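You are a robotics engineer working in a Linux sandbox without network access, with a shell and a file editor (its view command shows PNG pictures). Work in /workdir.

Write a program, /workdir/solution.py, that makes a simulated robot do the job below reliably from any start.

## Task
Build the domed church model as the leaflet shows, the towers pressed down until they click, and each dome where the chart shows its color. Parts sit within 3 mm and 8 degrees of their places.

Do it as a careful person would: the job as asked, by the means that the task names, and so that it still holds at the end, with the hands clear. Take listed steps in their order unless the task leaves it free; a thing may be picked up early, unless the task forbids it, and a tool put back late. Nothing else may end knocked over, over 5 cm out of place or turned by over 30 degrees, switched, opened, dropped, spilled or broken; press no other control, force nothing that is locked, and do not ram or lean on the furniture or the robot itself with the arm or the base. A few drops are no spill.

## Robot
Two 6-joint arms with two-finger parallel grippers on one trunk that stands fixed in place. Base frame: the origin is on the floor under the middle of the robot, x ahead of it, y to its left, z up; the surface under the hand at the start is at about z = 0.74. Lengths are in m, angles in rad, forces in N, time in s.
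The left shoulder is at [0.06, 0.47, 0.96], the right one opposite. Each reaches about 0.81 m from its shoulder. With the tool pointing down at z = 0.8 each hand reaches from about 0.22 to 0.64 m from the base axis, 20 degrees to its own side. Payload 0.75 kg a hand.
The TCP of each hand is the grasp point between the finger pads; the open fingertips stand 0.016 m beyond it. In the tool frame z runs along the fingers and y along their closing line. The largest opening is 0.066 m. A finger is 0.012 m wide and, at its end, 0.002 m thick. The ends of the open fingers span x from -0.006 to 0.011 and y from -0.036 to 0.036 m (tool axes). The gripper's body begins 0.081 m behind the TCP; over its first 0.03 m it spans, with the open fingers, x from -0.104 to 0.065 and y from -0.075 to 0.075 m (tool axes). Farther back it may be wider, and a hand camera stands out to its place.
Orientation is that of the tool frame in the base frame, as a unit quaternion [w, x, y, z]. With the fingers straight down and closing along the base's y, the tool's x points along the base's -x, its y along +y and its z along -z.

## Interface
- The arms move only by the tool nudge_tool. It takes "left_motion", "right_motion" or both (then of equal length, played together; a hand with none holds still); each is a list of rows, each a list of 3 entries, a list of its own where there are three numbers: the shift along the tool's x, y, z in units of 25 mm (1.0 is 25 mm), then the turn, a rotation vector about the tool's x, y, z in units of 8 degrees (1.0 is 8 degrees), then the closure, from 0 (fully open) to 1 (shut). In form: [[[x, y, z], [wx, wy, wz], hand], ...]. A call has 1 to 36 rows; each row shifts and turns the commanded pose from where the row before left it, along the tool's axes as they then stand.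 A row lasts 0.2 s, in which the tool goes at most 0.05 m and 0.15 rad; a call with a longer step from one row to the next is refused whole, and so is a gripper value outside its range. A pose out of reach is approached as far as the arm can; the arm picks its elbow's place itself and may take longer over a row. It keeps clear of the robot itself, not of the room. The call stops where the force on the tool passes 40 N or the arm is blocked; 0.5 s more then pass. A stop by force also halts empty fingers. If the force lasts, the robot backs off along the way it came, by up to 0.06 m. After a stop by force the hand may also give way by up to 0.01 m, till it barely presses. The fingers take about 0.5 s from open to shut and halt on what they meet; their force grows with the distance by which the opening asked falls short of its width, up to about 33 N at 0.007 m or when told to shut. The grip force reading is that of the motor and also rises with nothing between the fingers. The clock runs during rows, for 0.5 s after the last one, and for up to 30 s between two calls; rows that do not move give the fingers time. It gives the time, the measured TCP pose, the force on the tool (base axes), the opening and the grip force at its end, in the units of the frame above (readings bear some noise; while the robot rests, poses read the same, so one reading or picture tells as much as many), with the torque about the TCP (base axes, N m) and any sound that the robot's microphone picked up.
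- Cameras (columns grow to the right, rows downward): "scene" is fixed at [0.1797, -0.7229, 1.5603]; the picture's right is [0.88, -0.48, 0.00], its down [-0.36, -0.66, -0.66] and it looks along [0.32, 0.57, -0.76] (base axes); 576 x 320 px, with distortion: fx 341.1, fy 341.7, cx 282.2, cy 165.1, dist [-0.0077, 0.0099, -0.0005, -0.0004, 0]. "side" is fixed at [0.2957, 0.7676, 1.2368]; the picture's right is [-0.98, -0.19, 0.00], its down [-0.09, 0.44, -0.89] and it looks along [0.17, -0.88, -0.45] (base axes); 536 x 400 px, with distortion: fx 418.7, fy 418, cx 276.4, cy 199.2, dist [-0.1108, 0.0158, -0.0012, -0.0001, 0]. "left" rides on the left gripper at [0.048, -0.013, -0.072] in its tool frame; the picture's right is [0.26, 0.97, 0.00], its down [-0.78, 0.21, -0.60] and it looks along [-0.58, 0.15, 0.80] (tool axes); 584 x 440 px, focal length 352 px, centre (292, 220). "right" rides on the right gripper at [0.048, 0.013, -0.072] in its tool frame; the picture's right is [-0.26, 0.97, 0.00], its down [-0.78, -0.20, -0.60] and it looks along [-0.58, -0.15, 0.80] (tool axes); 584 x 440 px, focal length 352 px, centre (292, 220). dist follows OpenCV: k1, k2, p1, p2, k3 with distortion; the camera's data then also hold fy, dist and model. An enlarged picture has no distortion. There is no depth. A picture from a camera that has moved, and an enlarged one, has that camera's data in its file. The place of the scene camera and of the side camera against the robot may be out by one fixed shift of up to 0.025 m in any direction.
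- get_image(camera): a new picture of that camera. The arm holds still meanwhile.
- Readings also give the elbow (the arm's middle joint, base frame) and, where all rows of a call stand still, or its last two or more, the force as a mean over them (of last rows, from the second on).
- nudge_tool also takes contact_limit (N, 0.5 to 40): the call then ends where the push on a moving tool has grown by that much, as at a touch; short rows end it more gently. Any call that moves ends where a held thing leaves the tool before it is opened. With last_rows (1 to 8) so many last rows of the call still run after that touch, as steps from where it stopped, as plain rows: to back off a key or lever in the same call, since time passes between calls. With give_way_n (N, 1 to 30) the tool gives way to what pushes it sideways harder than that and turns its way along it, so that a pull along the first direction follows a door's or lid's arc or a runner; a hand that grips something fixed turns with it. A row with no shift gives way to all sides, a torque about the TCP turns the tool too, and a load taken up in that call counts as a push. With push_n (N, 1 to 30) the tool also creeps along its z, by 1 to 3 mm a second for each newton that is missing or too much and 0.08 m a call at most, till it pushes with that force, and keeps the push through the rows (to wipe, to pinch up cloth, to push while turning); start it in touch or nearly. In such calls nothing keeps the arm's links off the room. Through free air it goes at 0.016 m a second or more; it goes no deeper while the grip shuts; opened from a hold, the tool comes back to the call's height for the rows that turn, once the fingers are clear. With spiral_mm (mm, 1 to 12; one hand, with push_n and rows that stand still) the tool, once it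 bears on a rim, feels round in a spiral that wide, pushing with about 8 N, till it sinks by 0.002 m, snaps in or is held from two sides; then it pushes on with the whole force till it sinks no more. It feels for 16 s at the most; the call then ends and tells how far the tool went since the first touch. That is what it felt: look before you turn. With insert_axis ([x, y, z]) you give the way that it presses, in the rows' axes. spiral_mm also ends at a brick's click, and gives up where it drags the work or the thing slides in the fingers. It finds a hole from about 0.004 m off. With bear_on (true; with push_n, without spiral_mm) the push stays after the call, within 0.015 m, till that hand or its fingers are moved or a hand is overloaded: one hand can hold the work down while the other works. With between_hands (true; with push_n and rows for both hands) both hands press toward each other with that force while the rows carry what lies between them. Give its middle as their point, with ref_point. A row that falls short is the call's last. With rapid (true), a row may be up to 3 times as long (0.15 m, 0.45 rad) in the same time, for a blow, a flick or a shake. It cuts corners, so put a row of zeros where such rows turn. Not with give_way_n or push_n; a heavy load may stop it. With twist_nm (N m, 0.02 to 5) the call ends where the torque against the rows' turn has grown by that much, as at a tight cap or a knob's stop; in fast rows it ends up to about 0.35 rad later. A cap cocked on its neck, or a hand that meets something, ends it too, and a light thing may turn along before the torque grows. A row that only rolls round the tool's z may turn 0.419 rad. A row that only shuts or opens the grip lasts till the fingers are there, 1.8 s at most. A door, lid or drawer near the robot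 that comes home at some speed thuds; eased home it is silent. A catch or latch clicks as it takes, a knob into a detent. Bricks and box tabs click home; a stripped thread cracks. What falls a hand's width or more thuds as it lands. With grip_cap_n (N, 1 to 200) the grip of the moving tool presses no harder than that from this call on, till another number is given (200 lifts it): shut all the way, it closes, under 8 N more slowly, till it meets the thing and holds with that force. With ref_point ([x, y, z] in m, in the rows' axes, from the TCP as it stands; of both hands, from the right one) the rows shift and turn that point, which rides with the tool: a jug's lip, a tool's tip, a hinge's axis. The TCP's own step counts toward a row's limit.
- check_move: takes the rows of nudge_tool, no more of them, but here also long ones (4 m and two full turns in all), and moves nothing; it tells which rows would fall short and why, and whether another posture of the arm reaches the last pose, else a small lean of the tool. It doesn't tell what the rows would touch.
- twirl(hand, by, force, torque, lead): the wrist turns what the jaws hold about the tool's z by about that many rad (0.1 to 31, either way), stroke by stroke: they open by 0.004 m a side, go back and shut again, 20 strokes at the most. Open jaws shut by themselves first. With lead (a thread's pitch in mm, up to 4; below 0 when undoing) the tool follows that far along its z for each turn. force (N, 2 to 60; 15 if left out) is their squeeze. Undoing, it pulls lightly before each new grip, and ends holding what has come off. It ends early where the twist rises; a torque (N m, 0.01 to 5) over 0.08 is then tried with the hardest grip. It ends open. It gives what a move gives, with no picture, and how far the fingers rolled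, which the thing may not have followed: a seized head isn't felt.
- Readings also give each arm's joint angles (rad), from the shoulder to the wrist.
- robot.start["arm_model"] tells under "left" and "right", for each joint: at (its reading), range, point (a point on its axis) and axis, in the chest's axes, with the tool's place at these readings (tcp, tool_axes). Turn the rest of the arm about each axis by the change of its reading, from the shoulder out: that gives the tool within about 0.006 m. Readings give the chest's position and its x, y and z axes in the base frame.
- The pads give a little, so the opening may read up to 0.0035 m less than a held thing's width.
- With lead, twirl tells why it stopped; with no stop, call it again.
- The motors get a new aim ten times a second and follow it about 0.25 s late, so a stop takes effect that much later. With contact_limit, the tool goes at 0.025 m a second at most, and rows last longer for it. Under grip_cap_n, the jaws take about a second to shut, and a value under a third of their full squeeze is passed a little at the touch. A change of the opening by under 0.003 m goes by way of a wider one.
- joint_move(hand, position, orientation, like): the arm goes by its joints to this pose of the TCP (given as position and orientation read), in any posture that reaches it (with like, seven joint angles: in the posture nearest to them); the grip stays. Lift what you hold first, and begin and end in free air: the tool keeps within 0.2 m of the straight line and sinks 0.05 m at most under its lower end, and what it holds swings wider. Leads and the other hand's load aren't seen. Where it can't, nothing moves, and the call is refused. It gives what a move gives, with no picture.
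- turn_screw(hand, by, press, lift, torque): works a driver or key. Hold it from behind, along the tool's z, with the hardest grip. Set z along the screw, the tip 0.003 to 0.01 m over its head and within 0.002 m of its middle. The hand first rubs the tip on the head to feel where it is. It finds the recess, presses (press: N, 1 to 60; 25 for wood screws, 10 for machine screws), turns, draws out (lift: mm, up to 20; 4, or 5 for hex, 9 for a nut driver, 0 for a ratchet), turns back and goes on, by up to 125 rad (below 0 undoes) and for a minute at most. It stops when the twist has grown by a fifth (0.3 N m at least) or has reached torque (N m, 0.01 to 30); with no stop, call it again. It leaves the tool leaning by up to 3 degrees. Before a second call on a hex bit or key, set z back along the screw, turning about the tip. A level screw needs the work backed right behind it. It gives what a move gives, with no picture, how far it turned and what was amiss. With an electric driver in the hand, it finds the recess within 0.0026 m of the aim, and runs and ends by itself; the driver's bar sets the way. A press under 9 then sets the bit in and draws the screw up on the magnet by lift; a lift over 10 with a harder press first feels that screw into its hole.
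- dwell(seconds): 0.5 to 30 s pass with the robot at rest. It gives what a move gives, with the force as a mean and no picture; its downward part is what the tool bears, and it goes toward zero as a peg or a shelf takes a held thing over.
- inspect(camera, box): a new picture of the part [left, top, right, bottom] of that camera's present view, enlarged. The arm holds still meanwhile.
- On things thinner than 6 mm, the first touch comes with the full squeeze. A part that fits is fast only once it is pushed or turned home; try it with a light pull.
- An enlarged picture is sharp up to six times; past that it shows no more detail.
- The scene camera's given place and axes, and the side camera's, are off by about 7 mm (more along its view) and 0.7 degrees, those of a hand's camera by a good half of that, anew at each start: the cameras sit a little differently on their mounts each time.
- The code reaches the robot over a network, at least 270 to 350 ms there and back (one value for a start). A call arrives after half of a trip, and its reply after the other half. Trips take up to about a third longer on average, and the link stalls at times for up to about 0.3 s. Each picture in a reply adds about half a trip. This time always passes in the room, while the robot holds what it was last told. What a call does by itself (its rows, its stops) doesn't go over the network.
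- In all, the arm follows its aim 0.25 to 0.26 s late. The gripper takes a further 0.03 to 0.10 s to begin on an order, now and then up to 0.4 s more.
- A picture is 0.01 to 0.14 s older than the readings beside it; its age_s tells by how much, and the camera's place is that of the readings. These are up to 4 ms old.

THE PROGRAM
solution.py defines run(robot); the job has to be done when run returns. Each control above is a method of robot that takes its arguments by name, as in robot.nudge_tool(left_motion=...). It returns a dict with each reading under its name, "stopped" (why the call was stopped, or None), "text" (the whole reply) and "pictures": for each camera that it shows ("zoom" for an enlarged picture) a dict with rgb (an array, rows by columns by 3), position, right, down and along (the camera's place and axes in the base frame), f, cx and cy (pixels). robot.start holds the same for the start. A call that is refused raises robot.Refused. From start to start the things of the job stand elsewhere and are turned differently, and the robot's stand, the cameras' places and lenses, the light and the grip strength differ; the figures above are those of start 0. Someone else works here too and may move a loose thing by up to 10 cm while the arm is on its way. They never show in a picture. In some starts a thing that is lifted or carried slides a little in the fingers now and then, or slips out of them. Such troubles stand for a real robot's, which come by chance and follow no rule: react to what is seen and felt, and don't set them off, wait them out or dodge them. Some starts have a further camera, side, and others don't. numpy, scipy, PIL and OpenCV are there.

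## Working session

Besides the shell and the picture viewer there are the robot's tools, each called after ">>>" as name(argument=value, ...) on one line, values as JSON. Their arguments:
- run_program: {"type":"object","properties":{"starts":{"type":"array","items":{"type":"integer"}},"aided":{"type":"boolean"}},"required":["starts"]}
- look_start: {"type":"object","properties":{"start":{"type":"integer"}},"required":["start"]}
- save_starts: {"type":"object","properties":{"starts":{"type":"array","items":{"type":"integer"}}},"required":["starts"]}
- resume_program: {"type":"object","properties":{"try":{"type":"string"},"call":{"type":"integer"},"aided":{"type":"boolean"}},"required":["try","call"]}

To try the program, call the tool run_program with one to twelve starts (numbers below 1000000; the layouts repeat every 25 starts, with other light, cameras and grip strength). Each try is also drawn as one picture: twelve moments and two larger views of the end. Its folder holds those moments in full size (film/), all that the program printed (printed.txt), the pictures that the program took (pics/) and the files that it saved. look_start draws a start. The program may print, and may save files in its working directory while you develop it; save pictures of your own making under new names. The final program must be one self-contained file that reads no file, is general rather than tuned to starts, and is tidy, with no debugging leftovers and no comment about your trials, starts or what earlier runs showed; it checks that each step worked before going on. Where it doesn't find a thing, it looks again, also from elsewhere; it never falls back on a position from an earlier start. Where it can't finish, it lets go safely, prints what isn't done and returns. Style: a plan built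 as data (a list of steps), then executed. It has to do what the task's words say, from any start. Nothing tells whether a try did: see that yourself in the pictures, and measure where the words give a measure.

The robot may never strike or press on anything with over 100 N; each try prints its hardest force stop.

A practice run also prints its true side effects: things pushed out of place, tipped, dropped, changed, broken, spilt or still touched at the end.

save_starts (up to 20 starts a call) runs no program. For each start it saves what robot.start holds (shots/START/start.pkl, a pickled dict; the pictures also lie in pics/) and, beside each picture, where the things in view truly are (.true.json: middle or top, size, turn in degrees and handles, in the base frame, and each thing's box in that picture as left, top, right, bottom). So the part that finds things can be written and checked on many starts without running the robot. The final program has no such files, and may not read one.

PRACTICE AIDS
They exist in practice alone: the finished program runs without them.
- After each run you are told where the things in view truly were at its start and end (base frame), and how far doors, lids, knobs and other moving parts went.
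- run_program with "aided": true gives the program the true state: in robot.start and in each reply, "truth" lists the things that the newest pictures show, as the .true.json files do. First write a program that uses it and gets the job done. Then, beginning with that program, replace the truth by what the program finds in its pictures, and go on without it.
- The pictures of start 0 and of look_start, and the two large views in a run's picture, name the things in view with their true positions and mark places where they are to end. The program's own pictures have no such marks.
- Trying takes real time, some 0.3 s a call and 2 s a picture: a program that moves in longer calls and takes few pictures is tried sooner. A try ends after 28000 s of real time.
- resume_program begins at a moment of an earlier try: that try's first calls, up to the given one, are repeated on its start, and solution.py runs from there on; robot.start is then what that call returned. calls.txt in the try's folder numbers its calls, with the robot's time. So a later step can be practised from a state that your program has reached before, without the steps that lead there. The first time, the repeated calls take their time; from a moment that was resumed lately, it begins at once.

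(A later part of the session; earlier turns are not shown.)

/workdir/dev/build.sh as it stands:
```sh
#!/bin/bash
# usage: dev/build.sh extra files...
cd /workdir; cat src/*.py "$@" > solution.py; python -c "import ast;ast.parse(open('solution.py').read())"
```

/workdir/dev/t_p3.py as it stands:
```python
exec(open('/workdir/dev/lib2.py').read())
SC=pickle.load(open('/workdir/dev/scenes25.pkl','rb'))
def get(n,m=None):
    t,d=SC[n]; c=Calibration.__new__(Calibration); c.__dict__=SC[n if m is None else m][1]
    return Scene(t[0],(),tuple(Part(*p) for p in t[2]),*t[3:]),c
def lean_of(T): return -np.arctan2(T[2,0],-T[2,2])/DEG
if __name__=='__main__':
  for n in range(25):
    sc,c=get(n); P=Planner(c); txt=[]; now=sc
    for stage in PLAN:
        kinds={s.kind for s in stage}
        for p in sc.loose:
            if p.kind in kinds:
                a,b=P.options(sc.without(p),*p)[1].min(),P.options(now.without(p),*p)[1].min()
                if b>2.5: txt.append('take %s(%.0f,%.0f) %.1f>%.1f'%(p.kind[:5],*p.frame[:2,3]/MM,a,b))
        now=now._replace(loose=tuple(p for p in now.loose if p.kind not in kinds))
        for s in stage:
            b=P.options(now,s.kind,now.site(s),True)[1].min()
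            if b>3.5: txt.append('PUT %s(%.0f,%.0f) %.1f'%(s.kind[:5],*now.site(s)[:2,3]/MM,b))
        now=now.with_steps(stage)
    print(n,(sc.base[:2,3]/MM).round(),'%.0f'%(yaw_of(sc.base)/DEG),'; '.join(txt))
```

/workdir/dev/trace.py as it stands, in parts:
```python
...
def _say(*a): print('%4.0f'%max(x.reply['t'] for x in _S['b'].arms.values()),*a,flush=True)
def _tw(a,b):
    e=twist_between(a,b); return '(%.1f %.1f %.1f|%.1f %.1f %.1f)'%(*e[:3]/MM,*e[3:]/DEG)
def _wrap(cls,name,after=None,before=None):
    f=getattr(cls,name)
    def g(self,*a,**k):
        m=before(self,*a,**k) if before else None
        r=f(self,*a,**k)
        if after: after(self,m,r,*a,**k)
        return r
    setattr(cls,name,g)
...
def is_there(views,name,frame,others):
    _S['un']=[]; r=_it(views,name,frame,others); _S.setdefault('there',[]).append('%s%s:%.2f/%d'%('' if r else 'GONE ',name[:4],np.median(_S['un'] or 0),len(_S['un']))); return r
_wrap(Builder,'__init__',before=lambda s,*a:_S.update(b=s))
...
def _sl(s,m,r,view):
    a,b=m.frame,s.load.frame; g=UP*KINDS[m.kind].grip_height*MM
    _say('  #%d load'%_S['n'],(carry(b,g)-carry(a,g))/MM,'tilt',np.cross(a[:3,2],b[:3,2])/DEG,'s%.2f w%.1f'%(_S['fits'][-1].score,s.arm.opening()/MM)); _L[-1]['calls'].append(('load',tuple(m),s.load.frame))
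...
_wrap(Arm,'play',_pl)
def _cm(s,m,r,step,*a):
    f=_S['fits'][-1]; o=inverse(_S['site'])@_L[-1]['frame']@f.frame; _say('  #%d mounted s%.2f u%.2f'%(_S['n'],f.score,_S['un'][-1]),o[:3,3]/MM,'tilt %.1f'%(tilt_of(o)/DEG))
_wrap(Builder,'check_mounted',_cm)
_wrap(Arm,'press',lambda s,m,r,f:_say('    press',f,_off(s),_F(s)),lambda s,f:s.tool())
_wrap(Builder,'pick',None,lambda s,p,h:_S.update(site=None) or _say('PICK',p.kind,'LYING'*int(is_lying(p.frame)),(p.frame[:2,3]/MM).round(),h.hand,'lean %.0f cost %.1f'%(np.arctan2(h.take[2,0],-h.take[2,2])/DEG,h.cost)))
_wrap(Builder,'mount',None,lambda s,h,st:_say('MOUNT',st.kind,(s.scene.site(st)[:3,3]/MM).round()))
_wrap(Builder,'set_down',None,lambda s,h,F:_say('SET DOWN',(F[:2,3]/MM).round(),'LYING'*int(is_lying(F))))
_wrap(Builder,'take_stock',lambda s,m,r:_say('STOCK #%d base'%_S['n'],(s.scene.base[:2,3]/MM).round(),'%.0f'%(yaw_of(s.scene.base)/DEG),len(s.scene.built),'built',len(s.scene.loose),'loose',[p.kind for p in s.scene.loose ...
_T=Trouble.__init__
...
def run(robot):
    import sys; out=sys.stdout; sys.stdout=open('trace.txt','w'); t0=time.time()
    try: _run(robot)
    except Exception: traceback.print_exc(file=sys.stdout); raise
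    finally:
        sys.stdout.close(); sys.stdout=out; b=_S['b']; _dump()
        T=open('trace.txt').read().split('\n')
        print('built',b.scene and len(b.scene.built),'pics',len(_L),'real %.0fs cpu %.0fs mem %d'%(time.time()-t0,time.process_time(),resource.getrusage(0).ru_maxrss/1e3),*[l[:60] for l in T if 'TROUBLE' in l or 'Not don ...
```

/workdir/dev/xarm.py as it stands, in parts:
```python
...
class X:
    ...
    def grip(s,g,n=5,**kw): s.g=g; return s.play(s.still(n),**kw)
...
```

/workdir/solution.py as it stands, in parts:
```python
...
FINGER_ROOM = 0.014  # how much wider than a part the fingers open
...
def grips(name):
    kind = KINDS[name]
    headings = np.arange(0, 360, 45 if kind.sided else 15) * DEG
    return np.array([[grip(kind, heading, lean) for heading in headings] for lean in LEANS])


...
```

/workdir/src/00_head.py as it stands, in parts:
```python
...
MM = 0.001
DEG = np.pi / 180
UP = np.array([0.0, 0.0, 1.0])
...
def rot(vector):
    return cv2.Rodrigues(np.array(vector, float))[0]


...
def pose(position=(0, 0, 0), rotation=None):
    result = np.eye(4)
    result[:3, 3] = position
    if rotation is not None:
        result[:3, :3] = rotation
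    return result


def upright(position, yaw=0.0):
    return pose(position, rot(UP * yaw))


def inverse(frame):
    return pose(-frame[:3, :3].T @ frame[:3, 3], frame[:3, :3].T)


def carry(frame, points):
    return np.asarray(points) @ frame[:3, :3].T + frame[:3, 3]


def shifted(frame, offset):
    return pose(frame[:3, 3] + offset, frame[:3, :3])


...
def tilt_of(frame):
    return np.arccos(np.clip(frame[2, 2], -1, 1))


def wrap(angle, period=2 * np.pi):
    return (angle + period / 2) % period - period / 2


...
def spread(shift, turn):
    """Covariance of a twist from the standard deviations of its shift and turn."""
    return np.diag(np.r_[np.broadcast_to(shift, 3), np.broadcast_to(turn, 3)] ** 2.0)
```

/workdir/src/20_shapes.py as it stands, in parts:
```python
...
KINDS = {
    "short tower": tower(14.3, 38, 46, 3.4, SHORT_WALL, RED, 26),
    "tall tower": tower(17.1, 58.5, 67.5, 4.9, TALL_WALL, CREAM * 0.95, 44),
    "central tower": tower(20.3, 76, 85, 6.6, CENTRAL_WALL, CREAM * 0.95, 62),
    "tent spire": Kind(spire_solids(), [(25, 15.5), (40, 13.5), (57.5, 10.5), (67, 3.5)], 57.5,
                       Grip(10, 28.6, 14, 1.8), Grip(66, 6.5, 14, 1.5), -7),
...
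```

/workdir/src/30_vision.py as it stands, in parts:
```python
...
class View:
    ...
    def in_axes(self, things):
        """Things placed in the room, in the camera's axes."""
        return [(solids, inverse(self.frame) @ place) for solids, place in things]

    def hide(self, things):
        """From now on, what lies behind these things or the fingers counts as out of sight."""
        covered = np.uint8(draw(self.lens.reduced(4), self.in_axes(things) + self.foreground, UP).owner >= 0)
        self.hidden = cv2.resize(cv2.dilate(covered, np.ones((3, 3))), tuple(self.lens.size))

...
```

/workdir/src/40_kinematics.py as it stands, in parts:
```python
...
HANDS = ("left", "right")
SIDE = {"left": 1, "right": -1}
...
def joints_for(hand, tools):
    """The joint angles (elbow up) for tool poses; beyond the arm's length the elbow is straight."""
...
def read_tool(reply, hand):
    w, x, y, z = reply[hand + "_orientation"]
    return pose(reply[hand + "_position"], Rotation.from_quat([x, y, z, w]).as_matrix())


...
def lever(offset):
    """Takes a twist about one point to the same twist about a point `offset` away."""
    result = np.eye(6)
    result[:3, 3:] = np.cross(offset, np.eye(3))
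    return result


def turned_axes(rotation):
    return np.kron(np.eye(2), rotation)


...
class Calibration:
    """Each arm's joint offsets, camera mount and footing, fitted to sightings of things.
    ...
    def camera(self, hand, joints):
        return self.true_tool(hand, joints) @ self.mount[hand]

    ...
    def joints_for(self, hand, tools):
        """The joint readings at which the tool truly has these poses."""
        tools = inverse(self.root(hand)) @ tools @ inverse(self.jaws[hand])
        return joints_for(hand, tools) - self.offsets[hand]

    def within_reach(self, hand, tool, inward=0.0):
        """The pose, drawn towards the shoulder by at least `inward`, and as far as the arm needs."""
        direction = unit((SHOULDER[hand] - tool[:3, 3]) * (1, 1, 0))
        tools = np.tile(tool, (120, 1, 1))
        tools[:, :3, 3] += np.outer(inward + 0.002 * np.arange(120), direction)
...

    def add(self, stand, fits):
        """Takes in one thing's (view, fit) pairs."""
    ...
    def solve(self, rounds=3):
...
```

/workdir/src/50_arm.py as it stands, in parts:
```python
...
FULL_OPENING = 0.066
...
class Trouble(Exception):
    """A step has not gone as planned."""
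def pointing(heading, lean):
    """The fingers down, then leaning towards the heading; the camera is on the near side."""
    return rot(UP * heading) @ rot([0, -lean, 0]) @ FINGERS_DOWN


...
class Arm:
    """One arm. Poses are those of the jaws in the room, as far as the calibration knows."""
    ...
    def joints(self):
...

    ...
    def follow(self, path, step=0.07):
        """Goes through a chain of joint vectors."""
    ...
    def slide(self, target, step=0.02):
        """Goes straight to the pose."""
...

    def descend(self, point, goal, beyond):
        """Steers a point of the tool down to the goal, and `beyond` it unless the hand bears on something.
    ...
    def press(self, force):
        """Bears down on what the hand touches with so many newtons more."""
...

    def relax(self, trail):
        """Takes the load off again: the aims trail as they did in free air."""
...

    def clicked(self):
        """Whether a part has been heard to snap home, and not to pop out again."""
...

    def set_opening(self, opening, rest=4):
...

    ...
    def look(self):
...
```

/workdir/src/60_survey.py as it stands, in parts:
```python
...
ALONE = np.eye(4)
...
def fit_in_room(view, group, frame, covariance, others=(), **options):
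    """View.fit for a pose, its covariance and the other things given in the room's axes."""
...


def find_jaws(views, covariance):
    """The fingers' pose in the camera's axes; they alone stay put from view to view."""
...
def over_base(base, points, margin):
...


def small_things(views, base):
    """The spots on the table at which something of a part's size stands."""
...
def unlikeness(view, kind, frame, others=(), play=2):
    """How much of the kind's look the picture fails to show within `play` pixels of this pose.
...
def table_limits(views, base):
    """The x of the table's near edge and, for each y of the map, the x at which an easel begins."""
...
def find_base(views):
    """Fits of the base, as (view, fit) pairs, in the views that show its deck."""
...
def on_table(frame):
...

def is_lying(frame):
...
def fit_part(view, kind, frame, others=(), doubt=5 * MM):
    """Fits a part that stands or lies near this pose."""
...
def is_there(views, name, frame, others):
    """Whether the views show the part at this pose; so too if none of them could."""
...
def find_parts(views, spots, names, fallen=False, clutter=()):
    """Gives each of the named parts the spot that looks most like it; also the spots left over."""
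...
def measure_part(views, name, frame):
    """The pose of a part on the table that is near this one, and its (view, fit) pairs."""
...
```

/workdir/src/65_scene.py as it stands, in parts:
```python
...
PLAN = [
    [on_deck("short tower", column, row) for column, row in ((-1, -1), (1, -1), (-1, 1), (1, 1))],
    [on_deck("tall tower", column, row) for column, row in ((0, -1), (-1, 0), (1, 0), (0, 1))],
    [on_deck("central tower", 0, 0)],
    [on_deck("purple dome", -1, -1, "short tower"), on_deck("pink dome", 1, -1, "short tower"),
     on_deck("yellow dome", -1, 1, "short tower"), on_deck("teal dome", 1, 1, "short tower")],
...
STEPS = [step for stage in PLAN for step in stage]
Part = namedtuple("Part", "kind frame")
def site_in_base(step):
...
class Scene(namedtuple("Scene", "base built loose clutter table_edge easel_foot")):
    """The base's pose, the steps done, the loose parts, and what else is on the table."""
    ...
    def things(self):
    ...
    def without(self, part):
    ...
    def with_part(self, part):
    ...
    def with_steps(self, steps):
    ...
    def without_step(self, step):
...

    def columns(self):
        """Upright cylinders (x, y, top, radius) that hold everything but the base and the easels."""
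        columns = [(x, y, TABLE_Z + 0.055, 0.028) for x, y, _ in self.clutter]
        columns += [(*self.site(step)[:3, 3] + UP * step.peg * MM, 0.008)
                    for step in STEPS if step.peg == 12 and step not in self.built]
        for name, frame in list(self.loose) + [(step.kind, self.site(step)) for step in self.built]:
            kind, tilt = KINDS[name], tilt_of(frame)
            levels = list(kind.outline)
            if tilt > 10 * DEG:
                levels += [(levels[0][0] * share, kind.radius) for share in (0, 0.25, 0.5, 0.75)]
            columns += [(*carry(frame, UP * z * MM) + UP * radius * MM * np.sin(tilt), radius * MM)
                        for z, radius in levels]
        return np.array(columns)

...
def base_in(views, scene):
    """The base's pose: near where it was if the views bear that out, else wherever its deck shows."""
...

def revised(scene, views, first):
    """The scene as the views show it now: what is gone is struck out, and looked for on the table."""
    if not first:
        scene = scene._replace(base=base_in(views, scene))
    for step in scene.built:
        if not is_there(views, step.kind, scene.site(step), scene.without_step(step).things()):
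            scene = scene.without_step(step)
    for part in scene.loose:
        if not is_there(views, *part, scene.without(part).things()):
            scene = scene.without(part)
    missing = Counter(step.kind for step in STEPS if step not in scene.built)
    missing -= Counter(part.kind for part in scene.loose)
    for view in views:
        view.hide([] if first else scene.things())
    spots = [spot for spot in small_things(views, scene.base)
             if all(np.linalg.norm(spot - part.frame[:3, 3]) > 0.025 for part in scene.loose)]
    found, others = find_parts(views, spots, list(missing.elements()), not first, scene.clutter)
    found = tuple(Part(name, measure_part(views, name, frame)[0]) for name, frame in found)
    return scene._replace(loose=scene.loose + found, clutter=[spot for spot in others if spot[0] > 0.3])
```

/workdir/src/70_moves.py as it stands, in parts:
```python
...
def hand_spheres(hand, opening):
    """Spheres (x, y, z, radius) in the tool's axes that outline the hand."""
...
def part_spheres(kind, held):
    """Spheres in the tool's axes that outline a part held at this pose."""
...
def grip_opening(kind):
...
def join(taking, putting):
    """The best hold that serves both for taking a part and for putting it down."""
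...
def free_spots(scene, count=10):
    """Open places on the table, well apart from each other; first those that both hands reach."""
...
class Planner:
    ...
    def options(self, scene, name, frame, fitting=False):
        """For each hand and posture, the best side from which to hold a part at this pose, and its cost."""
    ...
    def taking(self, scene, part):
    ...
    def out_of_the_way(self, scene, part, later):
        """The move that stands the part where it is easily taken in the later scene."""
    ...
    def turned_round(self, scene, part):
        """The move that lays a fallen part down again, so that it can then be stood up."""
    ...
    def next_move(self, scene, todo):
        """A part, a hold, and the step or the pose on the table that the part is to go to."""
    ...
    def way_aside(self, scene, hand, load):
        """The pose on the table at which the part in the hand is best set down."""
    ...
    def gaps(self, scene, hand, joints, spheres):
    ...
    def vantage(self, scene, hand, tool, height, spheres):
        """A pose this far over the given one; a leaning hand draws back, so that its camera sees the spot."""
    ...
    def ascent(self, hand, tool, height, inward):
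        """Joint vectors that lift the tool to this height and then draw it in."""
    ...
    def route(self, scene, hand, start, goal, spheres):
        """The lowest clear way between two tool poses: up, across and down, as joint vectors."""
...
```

```bash
cd /workdir; python - <<'EOF'
p='src/65_scene.py'; s=open(p).read()
s=s[:s.index('def revised(')]+'''def revised(scene, views, first):
    """The scene as the views show it now, and the built steps that they do not bear out.

    What is not in its place is looked for on the table; a step is undone if its part turns up there.
    """
    if not first:
        scene = scene._replace(base=base_in(views, scene))
    for part in scene.loose:
        if not is_there(views, *part, scene.without(part).things()):
            scene = scene.without(part)
    unseen = [step for step in scene.built
              if not is_there(views, step.kind, scene.site(step), scene.without_step(step).things())]
    for view in views:
        view.hide([] if first else scene.things())
    spots = [spot for spot in small_things(views, scene.base)
             if all(np.linalg.norm(spot - part.frame[:3, 3]) > 0.025 for part in scene.loose)]
    names = scene.missing() + [step.kind for step in unseen]
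    found, others = find_parts(views, spots, names, not first, scene.clutter)
    for name, frame in found:
        if name not in scene.missing():
            scene = scene.without_step(next(step for step in unseen if step.kind == name and step in scene.built))
        scene = scene.with_part(Part(name, measure_part(views, name, frame)[0]))
    return scene._replace(clutter=[spot for spot in others if spot[0] > 0.3]), unseen


'''
s=s.replace('''    def columns(self):''','''    def missing(self):
        """The parts that are neither built in nor known to be loose."""
        wanted = Counter(step.kind for step in STEPS if step not in self.built)
        return list((wanted - Counter(part.kind for part in self.loose)).elements())

    def columns(self):''',1)
open(p,'w').write(s)
EOF
cat > src/80_build.py <<'EOF'
# ---------------------------------------------------------------------------
# Doing the work
# ---------------------------------------------------------------------------

# Where the left hand looks from: x, y, heading and lean (degrees); the right hand mirrors it
LOOKOUTS = np.array([(0.30, 0.05, 0, -10), (0.30, 0.28, 0, -15), (0.40, 0.18, 70, 0), (0.48, 0.24, 0, -5),
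                     (0.42, 0.40, -60, 0), (0.55, 0.42, -110, 0), (0.52, 0.50, 0, -12), (0.30, 0.52, 0, -15)])
OTHER_LOOKOUTS = LOOKOUTS + (0.03, 0.05, -25, -3)

# Where the load is aimed at its peg, try by try (mm)
TRIES = [(0, 0)] * 2 + [(radius * np.cos(angle), radius * np.sin(angle))
                        for radius, count in ((1.0, 5), (2.0, 7)) for angle in np.arange(count) * 4 * np.pi / count]
MOST_SETBACKS, MOST_MOVES = 16, 60


def lookout(hand, x, y, heading, lean):
    return pose([x, y * SIDE[hand], 1.05], pointing(heading * DEG * SIDE[hand], lean * DEG))


def aligned(frame, target, sided):
    """The target's pose, turned about its axis to be as near to the frame as the part's shape allows."""
    turn = target[:3, :3].T @ frame[:3, :3]
    spin = np.arctan2(turn[1, 0] - turn[0, 1], turn[0, 0] + turn[1, 1])
    return target @ upright(np.zeros(3), spin - wrap(spin, np.pi / 4) if sided else spin)


def standoff(part, grip):
    """How far over the grip the fingers are well clear of the part."""
    kind = KINDS[part.kind]
    return (kind.radius if is_lying(part.frame) else kind.height - grip.height) * MM + 0.035


class Builder:
    def __init__(self, robot):
        self.calibration = Calibration(robot.start)
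        self.arms = {hand: Arm(robot, hand, self.calibration) for hand in HANDS}
        self.planner = Planner(self.calibration)
        self.scene = None
        self.unseen = []  # built steps that the last look round did not bear out
        self.busy = "right"  # the hand that is not parked
        self.load = None  # the part in that hand, with its pose in the tool's axes
        self.grip = None  # where that part is held
        self.attempt = None  # the pose at which that hand is trying to take or fit a part
        self.moves = 0

    @property
    def arm(self):
        return self.arms[self.busy]

    # --- getting about ---

    def outline(self):
        spheres = hand_spheres(self.busy, self.arm.opening())
        if self.load:
            spheres = np.vstack([spheres, part_spheres(KINDS[self.load.kind], self.load.frame)])
        return spheres

    def go(self, tool):
        arm = self.arm
        if self.scene is None:
            return arm.follow([arm.joints_for(tool)])
        for leg in self.planner.route(self.scene, arm.hand, arm.tool(), tool, self.outline()):
            if np.abs(leg - arm.joints()).max() > 0.01:
                arm.follow(leg)

    def park(self):
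        self.go(lookout(self.busy, *LOOKOUTS[-1]))

    def use(self, hand):
        if hand != self.busy:
            self.park()
            self.busy = hand

    def go_over(self, tool, height, scene):
        self.go(self.planner.vantage(scene, self.busy, tool, height, self.outline()))

    def hover(self, tool, height):
        """Goes to this height over the pose, from above, so that the joints are set for going on down."""
        for rise, step in ((height + 0.012, 0.02), (height, 0.01)):
            self.arm.slide(shifted(tool, UP * rise), step)

    def rise(self, height):
        tool = self.arm.tool()
        self.arm.follow(self.planner.ascent(self.busy, tool, tool[2, 3] + height, 0)[1:], 0.025)

    # --- taking stock ---

    def look_around(self, lookouts):
        views = []
        for hand in HANDS:
            self.use(hand)
            for place in lookouts[::SIDE[hand]]:
                self.go(self.calibration.within_reach(hand, lookout(hand, *place)))
                if self.arm.closure:
                    self.arm.set_opening(FULL_OPENING)
                views.append(self.arm.look())
        return views

    def reframe(self, views):
        self.calibration.solve(6)
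        for view in views:
            view.frame = self.calibration.camera(view.hand, view.joints)

    def calibrate(self, views):
        """Fits the arms' hidden errors to what they saw of their fingers, the base and the parts."""
        calibration = self.calibration
        own = {hand: [view for view in views if view.hand == hand] for hand in HANDS}
        for hand in HANDS:
            fingers = find_jaws(own[hand], spread(6 * MM, 0.6 * DEG)).frame
            calibration.mount[hand] = inverse(fingers)
            calibration.mount_prior[hand] = inverse(fingers), spread(1.5 * MM, 0.35 * DEG)
            for view in own[hand]:
                view.foreground, view.hidden = [(view.foreground[0][0], fingers)], None
                view.frame = calibration.camera(hand, view.joints)
        fits = find_base(views)
        if {view.hand for view, _ in fits} != set(HANDS):
            raise Trouble("the base is not in sight")
        calibration.add(on_table(fits[0][0].frame @ fits[0][1].frame), fits)
        self.reframe(views)
        base = calibration.stands[0]
        for name, frame in find_parts(views, small_things(views, base), [step.kind for step in STEPS])[0]:
            calibration.add(*measure_part(views, name, frame))
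        self.reframe(views)
        for hand in HANDS:
            for view in own[hand]:
                view.foreground = [(view.foreground[0][0], inverse(calibration.mount[hand]))]
            fingers = find_jaws(own[hand], spread(3 * MM, 0.1 * DEG)).frame
            calibration.jaws[hand] = calibration.mount[hand] @ fingers
            calibration.mount[hand] = inverse(fingers)
        return on_table(calibration.stands[0])

    def take_stock(self):
        """Looks the table over; if a part is not found, once more from elsewhere."""
        views, first = self.look_around(LOOKOUTS), self.scene is None
        if first:
            base = self.calibrate(views)
            self.scene = Scene(base, (), (), [], *table_limits(views, base))
        self.scene, self.unseen = revised(self.scene, views, first)
        if self.scene.missing() or self.unseen:
            self.scene, self.unseen = revised(self.scene, self.look_around(OTHER_LOOKOUTS), False)

    # --- measuring at close range ---

    def see_part(self, part, doubt):
        """The part as it is before the open hand."""
        view, kind, others = self.arm.look(), KINDS[part.kind], self.scene.without(part).things()
        fit = fit_part(view, kind, part.frame, others, doubt)
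        frame = view.frame @ fit.frame
        if fit.score < 0.08 or unlikeness(view, kind, frame, others) > 0.7:
            raise Trouble(f"the {part.kind} is not where it was")
        return Part(part.kind, aligned(part.frame, frame, kind.sided))

    def see_load(self, view):
        """Measures how the part lies in the fingers; False if that cannot be made out."""
        kind, held = KINDS[self.load.kind], self.load.frame
        play = 0.8 * DEG if kind.sided else 2.5 * DEG
        pivot, spin = lever(-held[:3, 2] * self.grip.height * MM), np.r_[0, 0, 0, held[:3, 2]]
        covariance = (pivot @ spread([2.5 * MM, 0.6 * MM, 2.5 * MM], [play, 4 * DEG, play]) @ pivot.T
                      + np.outer(spin, spin) * (0 if kind.sided else 15 * DEG) ** 2)
        mount = self.calibration.mount[self.busy]
        axes = turned_axes(mount[:3, :3].T)
        fit = view.fit([(kind.solids, ALONE)], inverse(mount) @ held, axes @ covariance @ axes.T,
                       view.in_axes(self.scene.things()), levels=(8, 4, 2, 1))
        if fit.score > 0.08:
            self.load = Part(self.load.kind, mount @ fit.frame)
        return fit.score > 0.08

    def see_site(self, view, step, site, doubt):
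        """Measures where the step's site is, from as much of the model as the view shows."""
        others = [(KINDS[part.kind].solids, part.frame) for part in self.scene.loose]
        if self.load:
            others.append((KINDS[self.load.kind].solids, self.arm.tool() @ self.load.frame))
        model = [(solids, inverse(site_in_base(step)) @ place) for solids, place in self.scene.model()]
        fit = fit_in_room(view, model, site, spread(doubt, [0.3 * DEG, 0.3 * DEG, doubt / 0.2]), others,
                          levels=(4, 2, 1) if doubt > 2 * MM else (2, 1))
        if fit.score < 0.15:
            if fit.seen > 600:
                raise Trouble("the base is not where it was")
            return site
        site = view.frame @ fit.frame
        self.scene = self.scene._replace(base=on_table(on_table(site) @ inverse(site_in_base(step))))
        return site

    # --- handling ---

    def holds_well(self):
        opening = self.arm.opening()
        return opening > 0.001 and abs(opening + 0.0015 - self.grip.width * MM) < 0.005

    def check_grip(self):
        if not self.holds_well():
            raise Trouble(f"the {self.load.kind} is not held as it should be")

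    def reach_for(self, part, hold):
        """Brings the open fingers down round the part; gives the part as seen from close by."""
        arm, play = self.arm, hold.grip.play * MM
        part = self.see_part(part, 5 * MM)
        for attempt in range(4):
            self.hover(part.frame @ hold.take, 0.014)
            part = self.see_part(part, 2 * MM)
            goal = carry(part.frame, UP * hold.grip.height * MM)
            pads = carry(inverse(part.frame @ hold.take), goal)
            arm.descend(pads, goal, -0.8 * play)
            miss = carry(arm.tool(), pads) - goal
            if np.hypot(*miss[:2]) < 1.8 * MM and abs(miss[2]) < play * (1 + attempt / 5):
                return part
        raise Trouble(f"the fingers do not get round the {part.kind}")

    def pick(self, part, hold):
        self.use(hold.hand)
        arm, scene, self.grip = self.arm, self.scene, hold.grip
        arm.set_opening(grip_opening(KINDS[part.kind]), rest=3)
        self.attempt = part.frame @ hold.take
        self.go_over(self.attempt, standoff(part, hold.grip), scene.without(part))
        self.scene = scene.without(part)
        try:
            part = self.reach_for(part, hold)
        except Trouble:
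            self.scene = scene
            raise
        held = inverse(arm.tool()) @ part.frame
        arm.set_opening(hold.grip.width * MM + 0.003, rest=2)
        arm.set_opening(0, rest=5)
        self.load = Part(part.kind, shifted(held, [0, -carry(held, UP * hold.grip.height * MM)[1], 0]))
        self.check_grip()
        self.attempt = None
        self.rise(0.03)
        self.check_grip()

    def carrying(self, target):
        """The tool's pose that puts the load at the target."""
        frame = aligned(self.arm.tool() @ self.load.frame, target, KINDS[self.load.kind].sided)
        return frame @ inverse(self.load.frame)

    def load_over(self, target):
        """The load's pose in the target's axes."""
        return inverse(target) @ self.arm.tool() @ self.load.frame

    def let_go(self):
        """Opens the fingers; gives the part as it was left."""
        part = Part(self.load.kind, self.arm.tool() @ self.load.frame)
        self.load = None
        self.arm.set_opening(self.arm.opening() + FINGER_ROOM + 0.001)
        return part

    def set_down(self, tool, frame):
        """Stands or lays the load at this pose on the table, with the tool about as given."""
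        arm = self.arm
        self.attempt = tool
        self.go_over(tool, 0.04, self.scene)
        sure = self.see_load(arm.look()) and self.holds_well()
        self.hover(self.carrying(frame), 0.012 if sure else 0.03)
        trail = arm.trail()
        arm.descend(self.load.frame[:3, 3], frame[:3, 3], 0.003 if sure else 0.02)
        arm.relax(trail)
        part = self.let_go()
        self.rise(standoff(part, self.grip) - 0.012)
        self.scene = self.scene.with_part(Part(part.kind, part.frame if is_lying(frame) else on_table(part.frame)))

    def sight_on(self, step, site, doubt):
        self.check_grip()
        view = self.arm.look()
        if not self.see_load(view):
            raise Trouble(f"the {step.kind} cannot be made out in the fingers")
        return self.see_site(view, step, site, doubt)

    def thread(self, step, site):
        """Lowers the load on to its peg, with a new aim whenever it lands on top."""
        arm, peg, first = self.arm, step.peg * MM, site
        for aside in TRIES:
            self.hover(self.carrying(site), peg + 0.015)
            site = self.sight_on(step, shifted(first, (site - first)[:3, 3] * (1, 1, 0)), 1.2 * MM)
            if tilt_of(self.load_over(site)) > 2.5 * DEG:
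                self.hover(self.carrying(site), peg + 0.015)
            beyond = arm.tool()[:3, 2] * (1, 1, 0) * 1.2 * MM  # a slanting view makes the site seem nearer
            trail = arm.trail()
            arm.descend(self.load.frame[:3, 3], carry(site, np.r_[aside, step.peg] * MM) + beyond, peg + 0.003)
            if self.load_over(site)[2, 3] < peg - 0.004:
                return site
            arm.relax(trail)
            self.rise(0.012)
        raise Trouble(f"the {step.kind} does not go on to its peg")

    def mount(self, hold, step):
        arm, site, clicks = self.arm, self.scene.site(step), step.kind.endswith("tower")
        self.attempt = site @ hold.put
        self.go_over(self.attempt, step.peg * MM + 0.04, self.scene)
        arm.heard = []
        site = self.thread(step, self.sight_on(step, site, 4 * MM))
        for _ in range(6 if clicks else 2):
            if not (arm.clicked() if clicks else self.load_over(site)[2, 3] < 1.5 * MM):
                arm.press(4)
        if clicks and not arm.clicked():
            raise Trouble(f"the {step.kind} does not click")
        part, before = self.let_go(), self.scene
        self.scene = before.with_steps([step])
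        if not self.sits_well(step, site) or clicks and not arm.clicked():
            self.scene = before.with_part(part)
            raise Trouble(f"the {step.kind} does not sit well")
        self.rise(standoff(part, self.grip) - 0.012)

    def sits_well(self, step, site):
        """Whether the part between the open fingers is seen to be down on its peg."""
        view, kind, others = self.arm.look(), KINDS[step.kind], self.scene.without_step(step).things()
        site = self.see_site(view, step, site, 2 * MM)
        fit = fit_in_room(view, [(kind.solids, ALONE)], site, spread([MM, MM, 4 * MM], 1.5 * DEG), others)
        frame = view.frame @ fit.frame
        off = inverse(site) @ frame
        return unlikeness(view, kind, frame, others) < 0.75 and off[2, 3] < 4.5 * MM and tilt_of(off) < 7 * DEG

    # --- the job ---

    def clear_hand(self):
        """Gets the hand empty and out from among the parts."""
        if self.load and self.arm.opening() > 0.001:
            kind = KINDS[self.load.kind]
            if not self.holds_well() and kind.tip:  # it has slid down, and hangs by its top
                drop = kind.tip.height - self.grip.height
                self.load, self.grip = Part(self.load.kind, self.load.frame @ pose(-UP * drop * MM)), kind.tip
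            self.rise(0.035)
            frame = self.planner.way_aside(self.scene, self.busy, self.load)
            self.set_down(frame @ inverse(self.load.frame), frame)
        self.load = None
        if self.arm.tool()[2, 3] < 0.97:
            self.rise(0.05)

    def carry_out(self, move):
        self.moves += 1
        self.pick(move.part, move.hold)
        if isinstance(move.goal, Step):
            self.mount(move.hold, move.goal)
        else:
            self.set_down(move.goal @ move.hold.put, move.goal)
        self.attempt = None

    def work(self):
        """Looks the table over and does the steps that are left, until it sees that none is."""
        self.take_stock()
        while len(self.scene.built) < len(STEPS):
            for stage in PLAN:
                while todo := [step for step in stage if step not in self.scene.built]:
                    if self.moves > MOST_MOVES:
                        return
                    self.carry_out(self.planner.next_move(self.scene, todo))
            self.take_stock()

    def succeeds(self, *actions):
        """Does these in turn, and notes the trouble if one fails."""
        try:
            for action in actions:
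                action()
        except Trouble as trouble:
            print("Setback:", trouble)
            if self.attempt is not None:
                self.planner.failures.append((self.busy, self.attempt))
            self.attempt = None
            return False
        return True

    def build(self):
        any(self.succeeds(self.clear_hand, self.work) for _ in range(MOST_SETBACKS))
        any(self.succeeds(self.clear_hand, self.park) for _ in range(3))
        built = self.scene.built if self.scene else ()
        if left := [step.kind for step in STEPS if step not in built or step in self.unseen]:
            print("Not done, or not seen to be:", ", ".join(left))
        else:
            print("The model is built.")


def run(robot):
    Builder(robot).build()
EOF
cat > dev/t_plan.py <<'EOF'
__name__='x'; exec(open('/workdir/dev/t_p3.py').read())
def lean_roll(T): return '%.0f/%.0f'%(np.arccos(-T[2,2])/DEG*(1 if T[2,0]<0 else -1),np.arcsin(T[2,1])/DEG)
for n in map(int,sys.argv[1:]):
    sc,c=get(n); P=Planner(c); txt=[]; t=time.process_time(); k=0
    try:
        for stage in PLAN:
            while todo:=[s for s in stage if s not in sc.built]:
                m=P.next_move(sc,todo); k+=1; assert k<40; h=m.hold; step=isinstance(m.goal,Step)
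                a=m.part.frame@h.take; b=(sc.site(m.goal) if step else m.goal)@h.put; s2=sc.without(m.part); K=KINDS[m.part.kind]
                S=hand_spheres(h.hand,grip_opening(K)); g=[P.gaps(s2,h.hand,c.joints_for(h.hand,T[None]),S)[0]/MM for T in (a,b)]
                va=P.vantage(s2,h.hand,a,standoff(m.part,h.grip),S); P.route(sc,h.hand,lookout(h.hand,*LOOKOUTS[-1]),va,S)
                SL=np.vstack([hand_spheres(h.hand,h.grip.width*MM),part_spheres(K,inverse(h.take))]); vb=P.vantage(s2,h.hand,b,.052,SL); P.route(s2,h.hand,c.within_reach(h.hand,shifted(a,UP*.03)),vb,SL)
                if h.cost>3.5 or h.grip is K.tip or min(g)<6 or abs(a[2,1])>.05: txt.append('%s%s%s %s %s gaps %.0f,%.0f c%.1f'%(m.part.kind[:5],'' if step else '>T',' TIP'*(h.grip is K.tip),h.hand[0],lean_roll(a),*g,h.cost))
                sc=s2.with_steps([m.goal]) if step else s2.with_part(Part(m.part.kind,m.goal))
    except Trouble as e: txt.append('TROUBLE '+str(e))
    print(n,'moves',k,'%.0fs'%(time.process_time()-t),'; '.join(txt),flush=True)
EOF
(python dev/t_plan.py $(seq 0 12) > /tmp/p1.txt 2>&1 &) ; python dev/t_plan.py $(seq 13 24) > /tmp/p2.txt 2>&1; sleep 30; cat /tmp/p1.txt /tmp/p2.txt
```

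```text
Still running in the background as job /tmp/bash_jobs.1000/06800e07e08c (pid 3353).
```

```bash
cat /tmp/p1.txt /tmp/p2.txt
```

```text
0 moves 25 79s green>T TIP r 30/0 gaps 8,22 c3.4
1 moves 27 64s tent  r 20/0 gaps 5,5 c3.8
2 moves 24 45s short l 40/0 gaps 10,14 c3.6; tent  r 20/0 gaps 5,5 c3.5
3 moves 25 46s teal >T TIP r 40/0 gaps 10,17 c3.8
4 moves 23 66s tall >T TIP r 50/0 gaps 11,46 c4.0; tent  r 30/0 gaps 4,4 c4.6
5 moves 24 69s tall  r 45/0 gaps 11,11 c4.2; tent  r 30/0 gaps 4,4 c4.3
6 moves 25 73s tall  r 35/0 gaps 4,13 c3.8
7 moves 22 54s tall  r 50/0 gaps 32,11 c4.4; blue  l 50/0 gaps 15,9 c4.3; tent  r 35/0 gaps 4,4 c5.0
8 moves 23 56s tent  r 20/0 gaps 5,5 c3.4
13 moves 24 79s blue >T TIP r 45/0 gaps 8,23 c4.2
14 moves 24 74s tent  r 20/0 gaps 5,5 c3.6
15 moves 29 52s tent  l 15/0 gaps 5,5 c3.1
16 moves 26 81s tent >T TIP r 40/0 gaps 20,41 c3.1
17 moves 22 47s tent  r 20/0 gaps 5,5 c3.3
18 moves 22 51s tent  r 15/0 gaps 5,5 c3.1; tree l 41/-12 gaps 14,5 c5.6
19 moves 25 64s tent  r 15/0 gaps 5,5 c3.0
20 moves 27 53s short r 60/0 gaps 6,10 c6.7; pink  l 55/0 gaps 13,7 c5.7; tent  r 25/0 gaps 5,5 c3.9; tree r 35/0 gaps 19,5 c3.4
21 moves 28 53s tall >T TIP r 60/0 gaps 16,29 c4.5; tent  r 15/0 gaps 5,5 c2.8
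```

```bash
sleep 45; tail -n 4 /tmp/p1.txt; tail -n 3 /tmp/p2.txt; pgrep -fa t_plan
```

```text
9 moves 25 50s tall  r 45/0 gaps 38,16 c3.5; tent  r 30/0 gaps 4,4 c4.5; tree l 56/-12 gaps 14,3 c8.0
10 moves 28 79s tent >T TIP r 40/0 gaps 15,28 c3.1; tent  r 30/0 gaps 4,4 c4.3
11 moves 26 84s 
12 moves 28 65s short>T TIP r 45/0 gaps 8,22 c4.0
22 moves 24 63s tent  r 15/0 gaps 5,5 c3.2
23 moves 22 50s tall  l -35/0 gaps 7,16 c4.9; tent  l 15/0 gaps 5,5 c3.2
24 moves 28 92s short>T TIP l 50/0 gaps 21,29 c4.0; yello>T TIP r 45/0 gaps 8,38 c4.0; tent  r 15/0 gaps 5,5 c2.9
```

```bash
cd /workdir; python - <<'EOF'
p='dev/trace.py'; s=open(p).read()
s=s.replace("g=UP*KINDS[m.kind].grip_height*MM","g=UP*s.grip.height*MM")
s=s.replace("""def _cm(s,m,r,step,*a):""","""def _cm(s,m,r,step,*a):
    r or _say('  NOT SITTING')""")
s=s.replace("_wrap(Builder,'check_mounted',_cm)","_wrap(Builder,'sits_well',_cm)")
s=s.replace("""h.hand,'lean %.0f cost %.1f'%(np.arctan2(h.take[2,0],-h.take[2,2])/DEG,h.cost)))""","""h.hand,'TIP'*(h.grip is KINDS[p.kind].tip),'lean %s (%s) cost %.1f'%(_lr(p.frame@h.take),_lr(h.take),h.cost)))
def _lr(T): return '%.0f/%.0f'%(np.arccos(np.clip(-T[2,2],-1,1))/DEG*(1 if T[2,0]<0 else -1),np.arcsin(T[2,1])/DEG)
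_wrap(Builder,'check_grip',None,lambda s:s.attempt is not None and _S.get('site') is None and _say('    w%.1f'%(s.arm.opening()/MM)))
_wrap(Arm,'take_aim_from_reading',None,lambda s:hasattr(s,'aim') and _say('    RE-AIM',_tw(read_tool(s.reply,s.hand),s.aim)))""")
s=s.replace("_S.setdefault('there',[]).append('%s%s:%.2f/%d'%('' if r else 'GONE ',name[:4],np.median(_S['un'] or 0),len(_S['un']))); return r","np.median(_S['un'] or 1)>0.45 and _S.setdefault('there',[]).append('%s%s:%.2f/%d'%('' if r else 'GONE ',name[:4],np.median(_S['un'] or 0),len(_S['un']))); return r")
s=s.replace("[p.kind for p in s.scene.loose if is_lying(p.frame)],","[(p.kind,(carry(p.frame,UP*KINDS[p.kind].height/2*MM)/MM).round().tolist(),round(np.arctan2(*p.frame[1::-1,2])/DEG)) for p in s.scene.loose if is_lying(p.frame)],'missing',s.scene.missing(),")
s=s.replace("*[l[:60] for l in T if 'TROUBLE' in l or 'Not done' in l][:5]","*[l[:75] for l in T if 'TROUBLE' in l][:6],T[-2][:100]")
open(p,'w').write(s)
EOF
cat > dev/exp1.py <<'EOF'


def _build(self):
    P=self.planner
    self.take_stock()
    def do(f):
        if not self.succeeds(f): self.succeeds(self.clear_hand,self.take_stock)
    def tips():
        for part in self.scene.loose:
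            o=P.taking(self.scene,part); k=np.unravel_index(o.costs.argmin(),o.costs.shape)[1]
            if o.grips[k] is KINDS[part.kind].tip and over_base(self.scene.base,part.frame[:3,3],0.12):
                self.carry_out(P.out_of_the_way(self.scene,part,self.scene.without(part)))
    def hard():
        for step,full in [(s,self.scene) for s in PLAN[0]]+[(STEPS[-2],self.scene.with_steps(STEPS[:18])._replace(loose=()))]:
            put=P.options(full,step.kind,full.site(step),True)
            if put.costs.min()>4:
                h,part=min(((join(P.taking(self.scene,p),put),p) for p in self.scene.loose if p.kind==step.kind),key=lambda a:a[0].cost)
                self.carry_out(Move(part,h,step))
    do(tips); do(hard)
    n=int(abs(self.scene.base[0,3])*1000)
    groups=[('short tower','red dome'),('tall tower','pink dome'),('tent spire','gold dome'),('tree','teal dome'),('central tower','green dome')]
    names=groups[GROUP(self)]
    def drop(name):
        def f():
            part=min((p for p in self.scene.loose if p.kind==name),key=lambda p:P.taking(self.scene,p).costs.min())
            spot=next(free_spots(self.scene)); o=P.taking(self.scene,part); h=join(o,P.options(self.scene.without(part),name,upright(spot)))
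            self.pick(part,h); T=upright(spot)@h.put; self.go(self.calibration.within_reach(self.busy,shifted(T,UP*0.07)))
            T=self.arm.tool(); self.arm.slide(T@pose(rotation=rot([0,-0.6 if T[2,0]>-0.3 else 0.6,0]).T)); self.let_go(); self.rise(0.05)
            self.scene=self.scene._replace(clutter=self.scene.clutter+[spot])
        return f
    old=list(self.scene.clutter)
    for name in names: do(drop(name))
    self.scene=self.scene._replace(clutter=old)
    self.take_stock()
    def stand():
        for k in range(4):
            part=next((p for p in self.scene.loose if is_lying(p.frame)),None)
            if part is None: return
            m=P.out_of_the_way(self.scene,part,self.scene.without(part)) or P.turned_round(self.scene,part)
            if not m: raise Trouble('no way')
            self.carry_out(m)
    for k in range(3): do(stand)
    self.take_stock()
def GROUP(self):
    y=self.scene.base[:2,3]/MM
    return min([((545,-20),0),((583,-80),1),((465,-60),2),((545,-75),3),((500,0),4)],key=lambda a:np.hypot(*(y-a[0])))[1]
Builder.build=_build
EOF
python - <<'EOF'
__name__='x'; exec(open('/workdir/dev/t_p3.py').read())
for n in (9,20,13,24,10): print(n,(get(n)[0].base[:2,3]/MM).round())
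EOF
```

```text
9 [567. -12.]
20 [585. -96.]
13 [471. -61.]
24 [522. -64.]
10 [ 513. -109.]
```

```bash
cd /workdir; sed -i 's/\[((545,-20),0).*((500,0),4)\]/[((567,-12),0),((585,-96),1),((471,-61),2),((522,-64),3),((513,-109),4)]/' dev/exp1.py; dev/build.sh dev/exp1.py dev/trace.py
```

```text
(no output)
```

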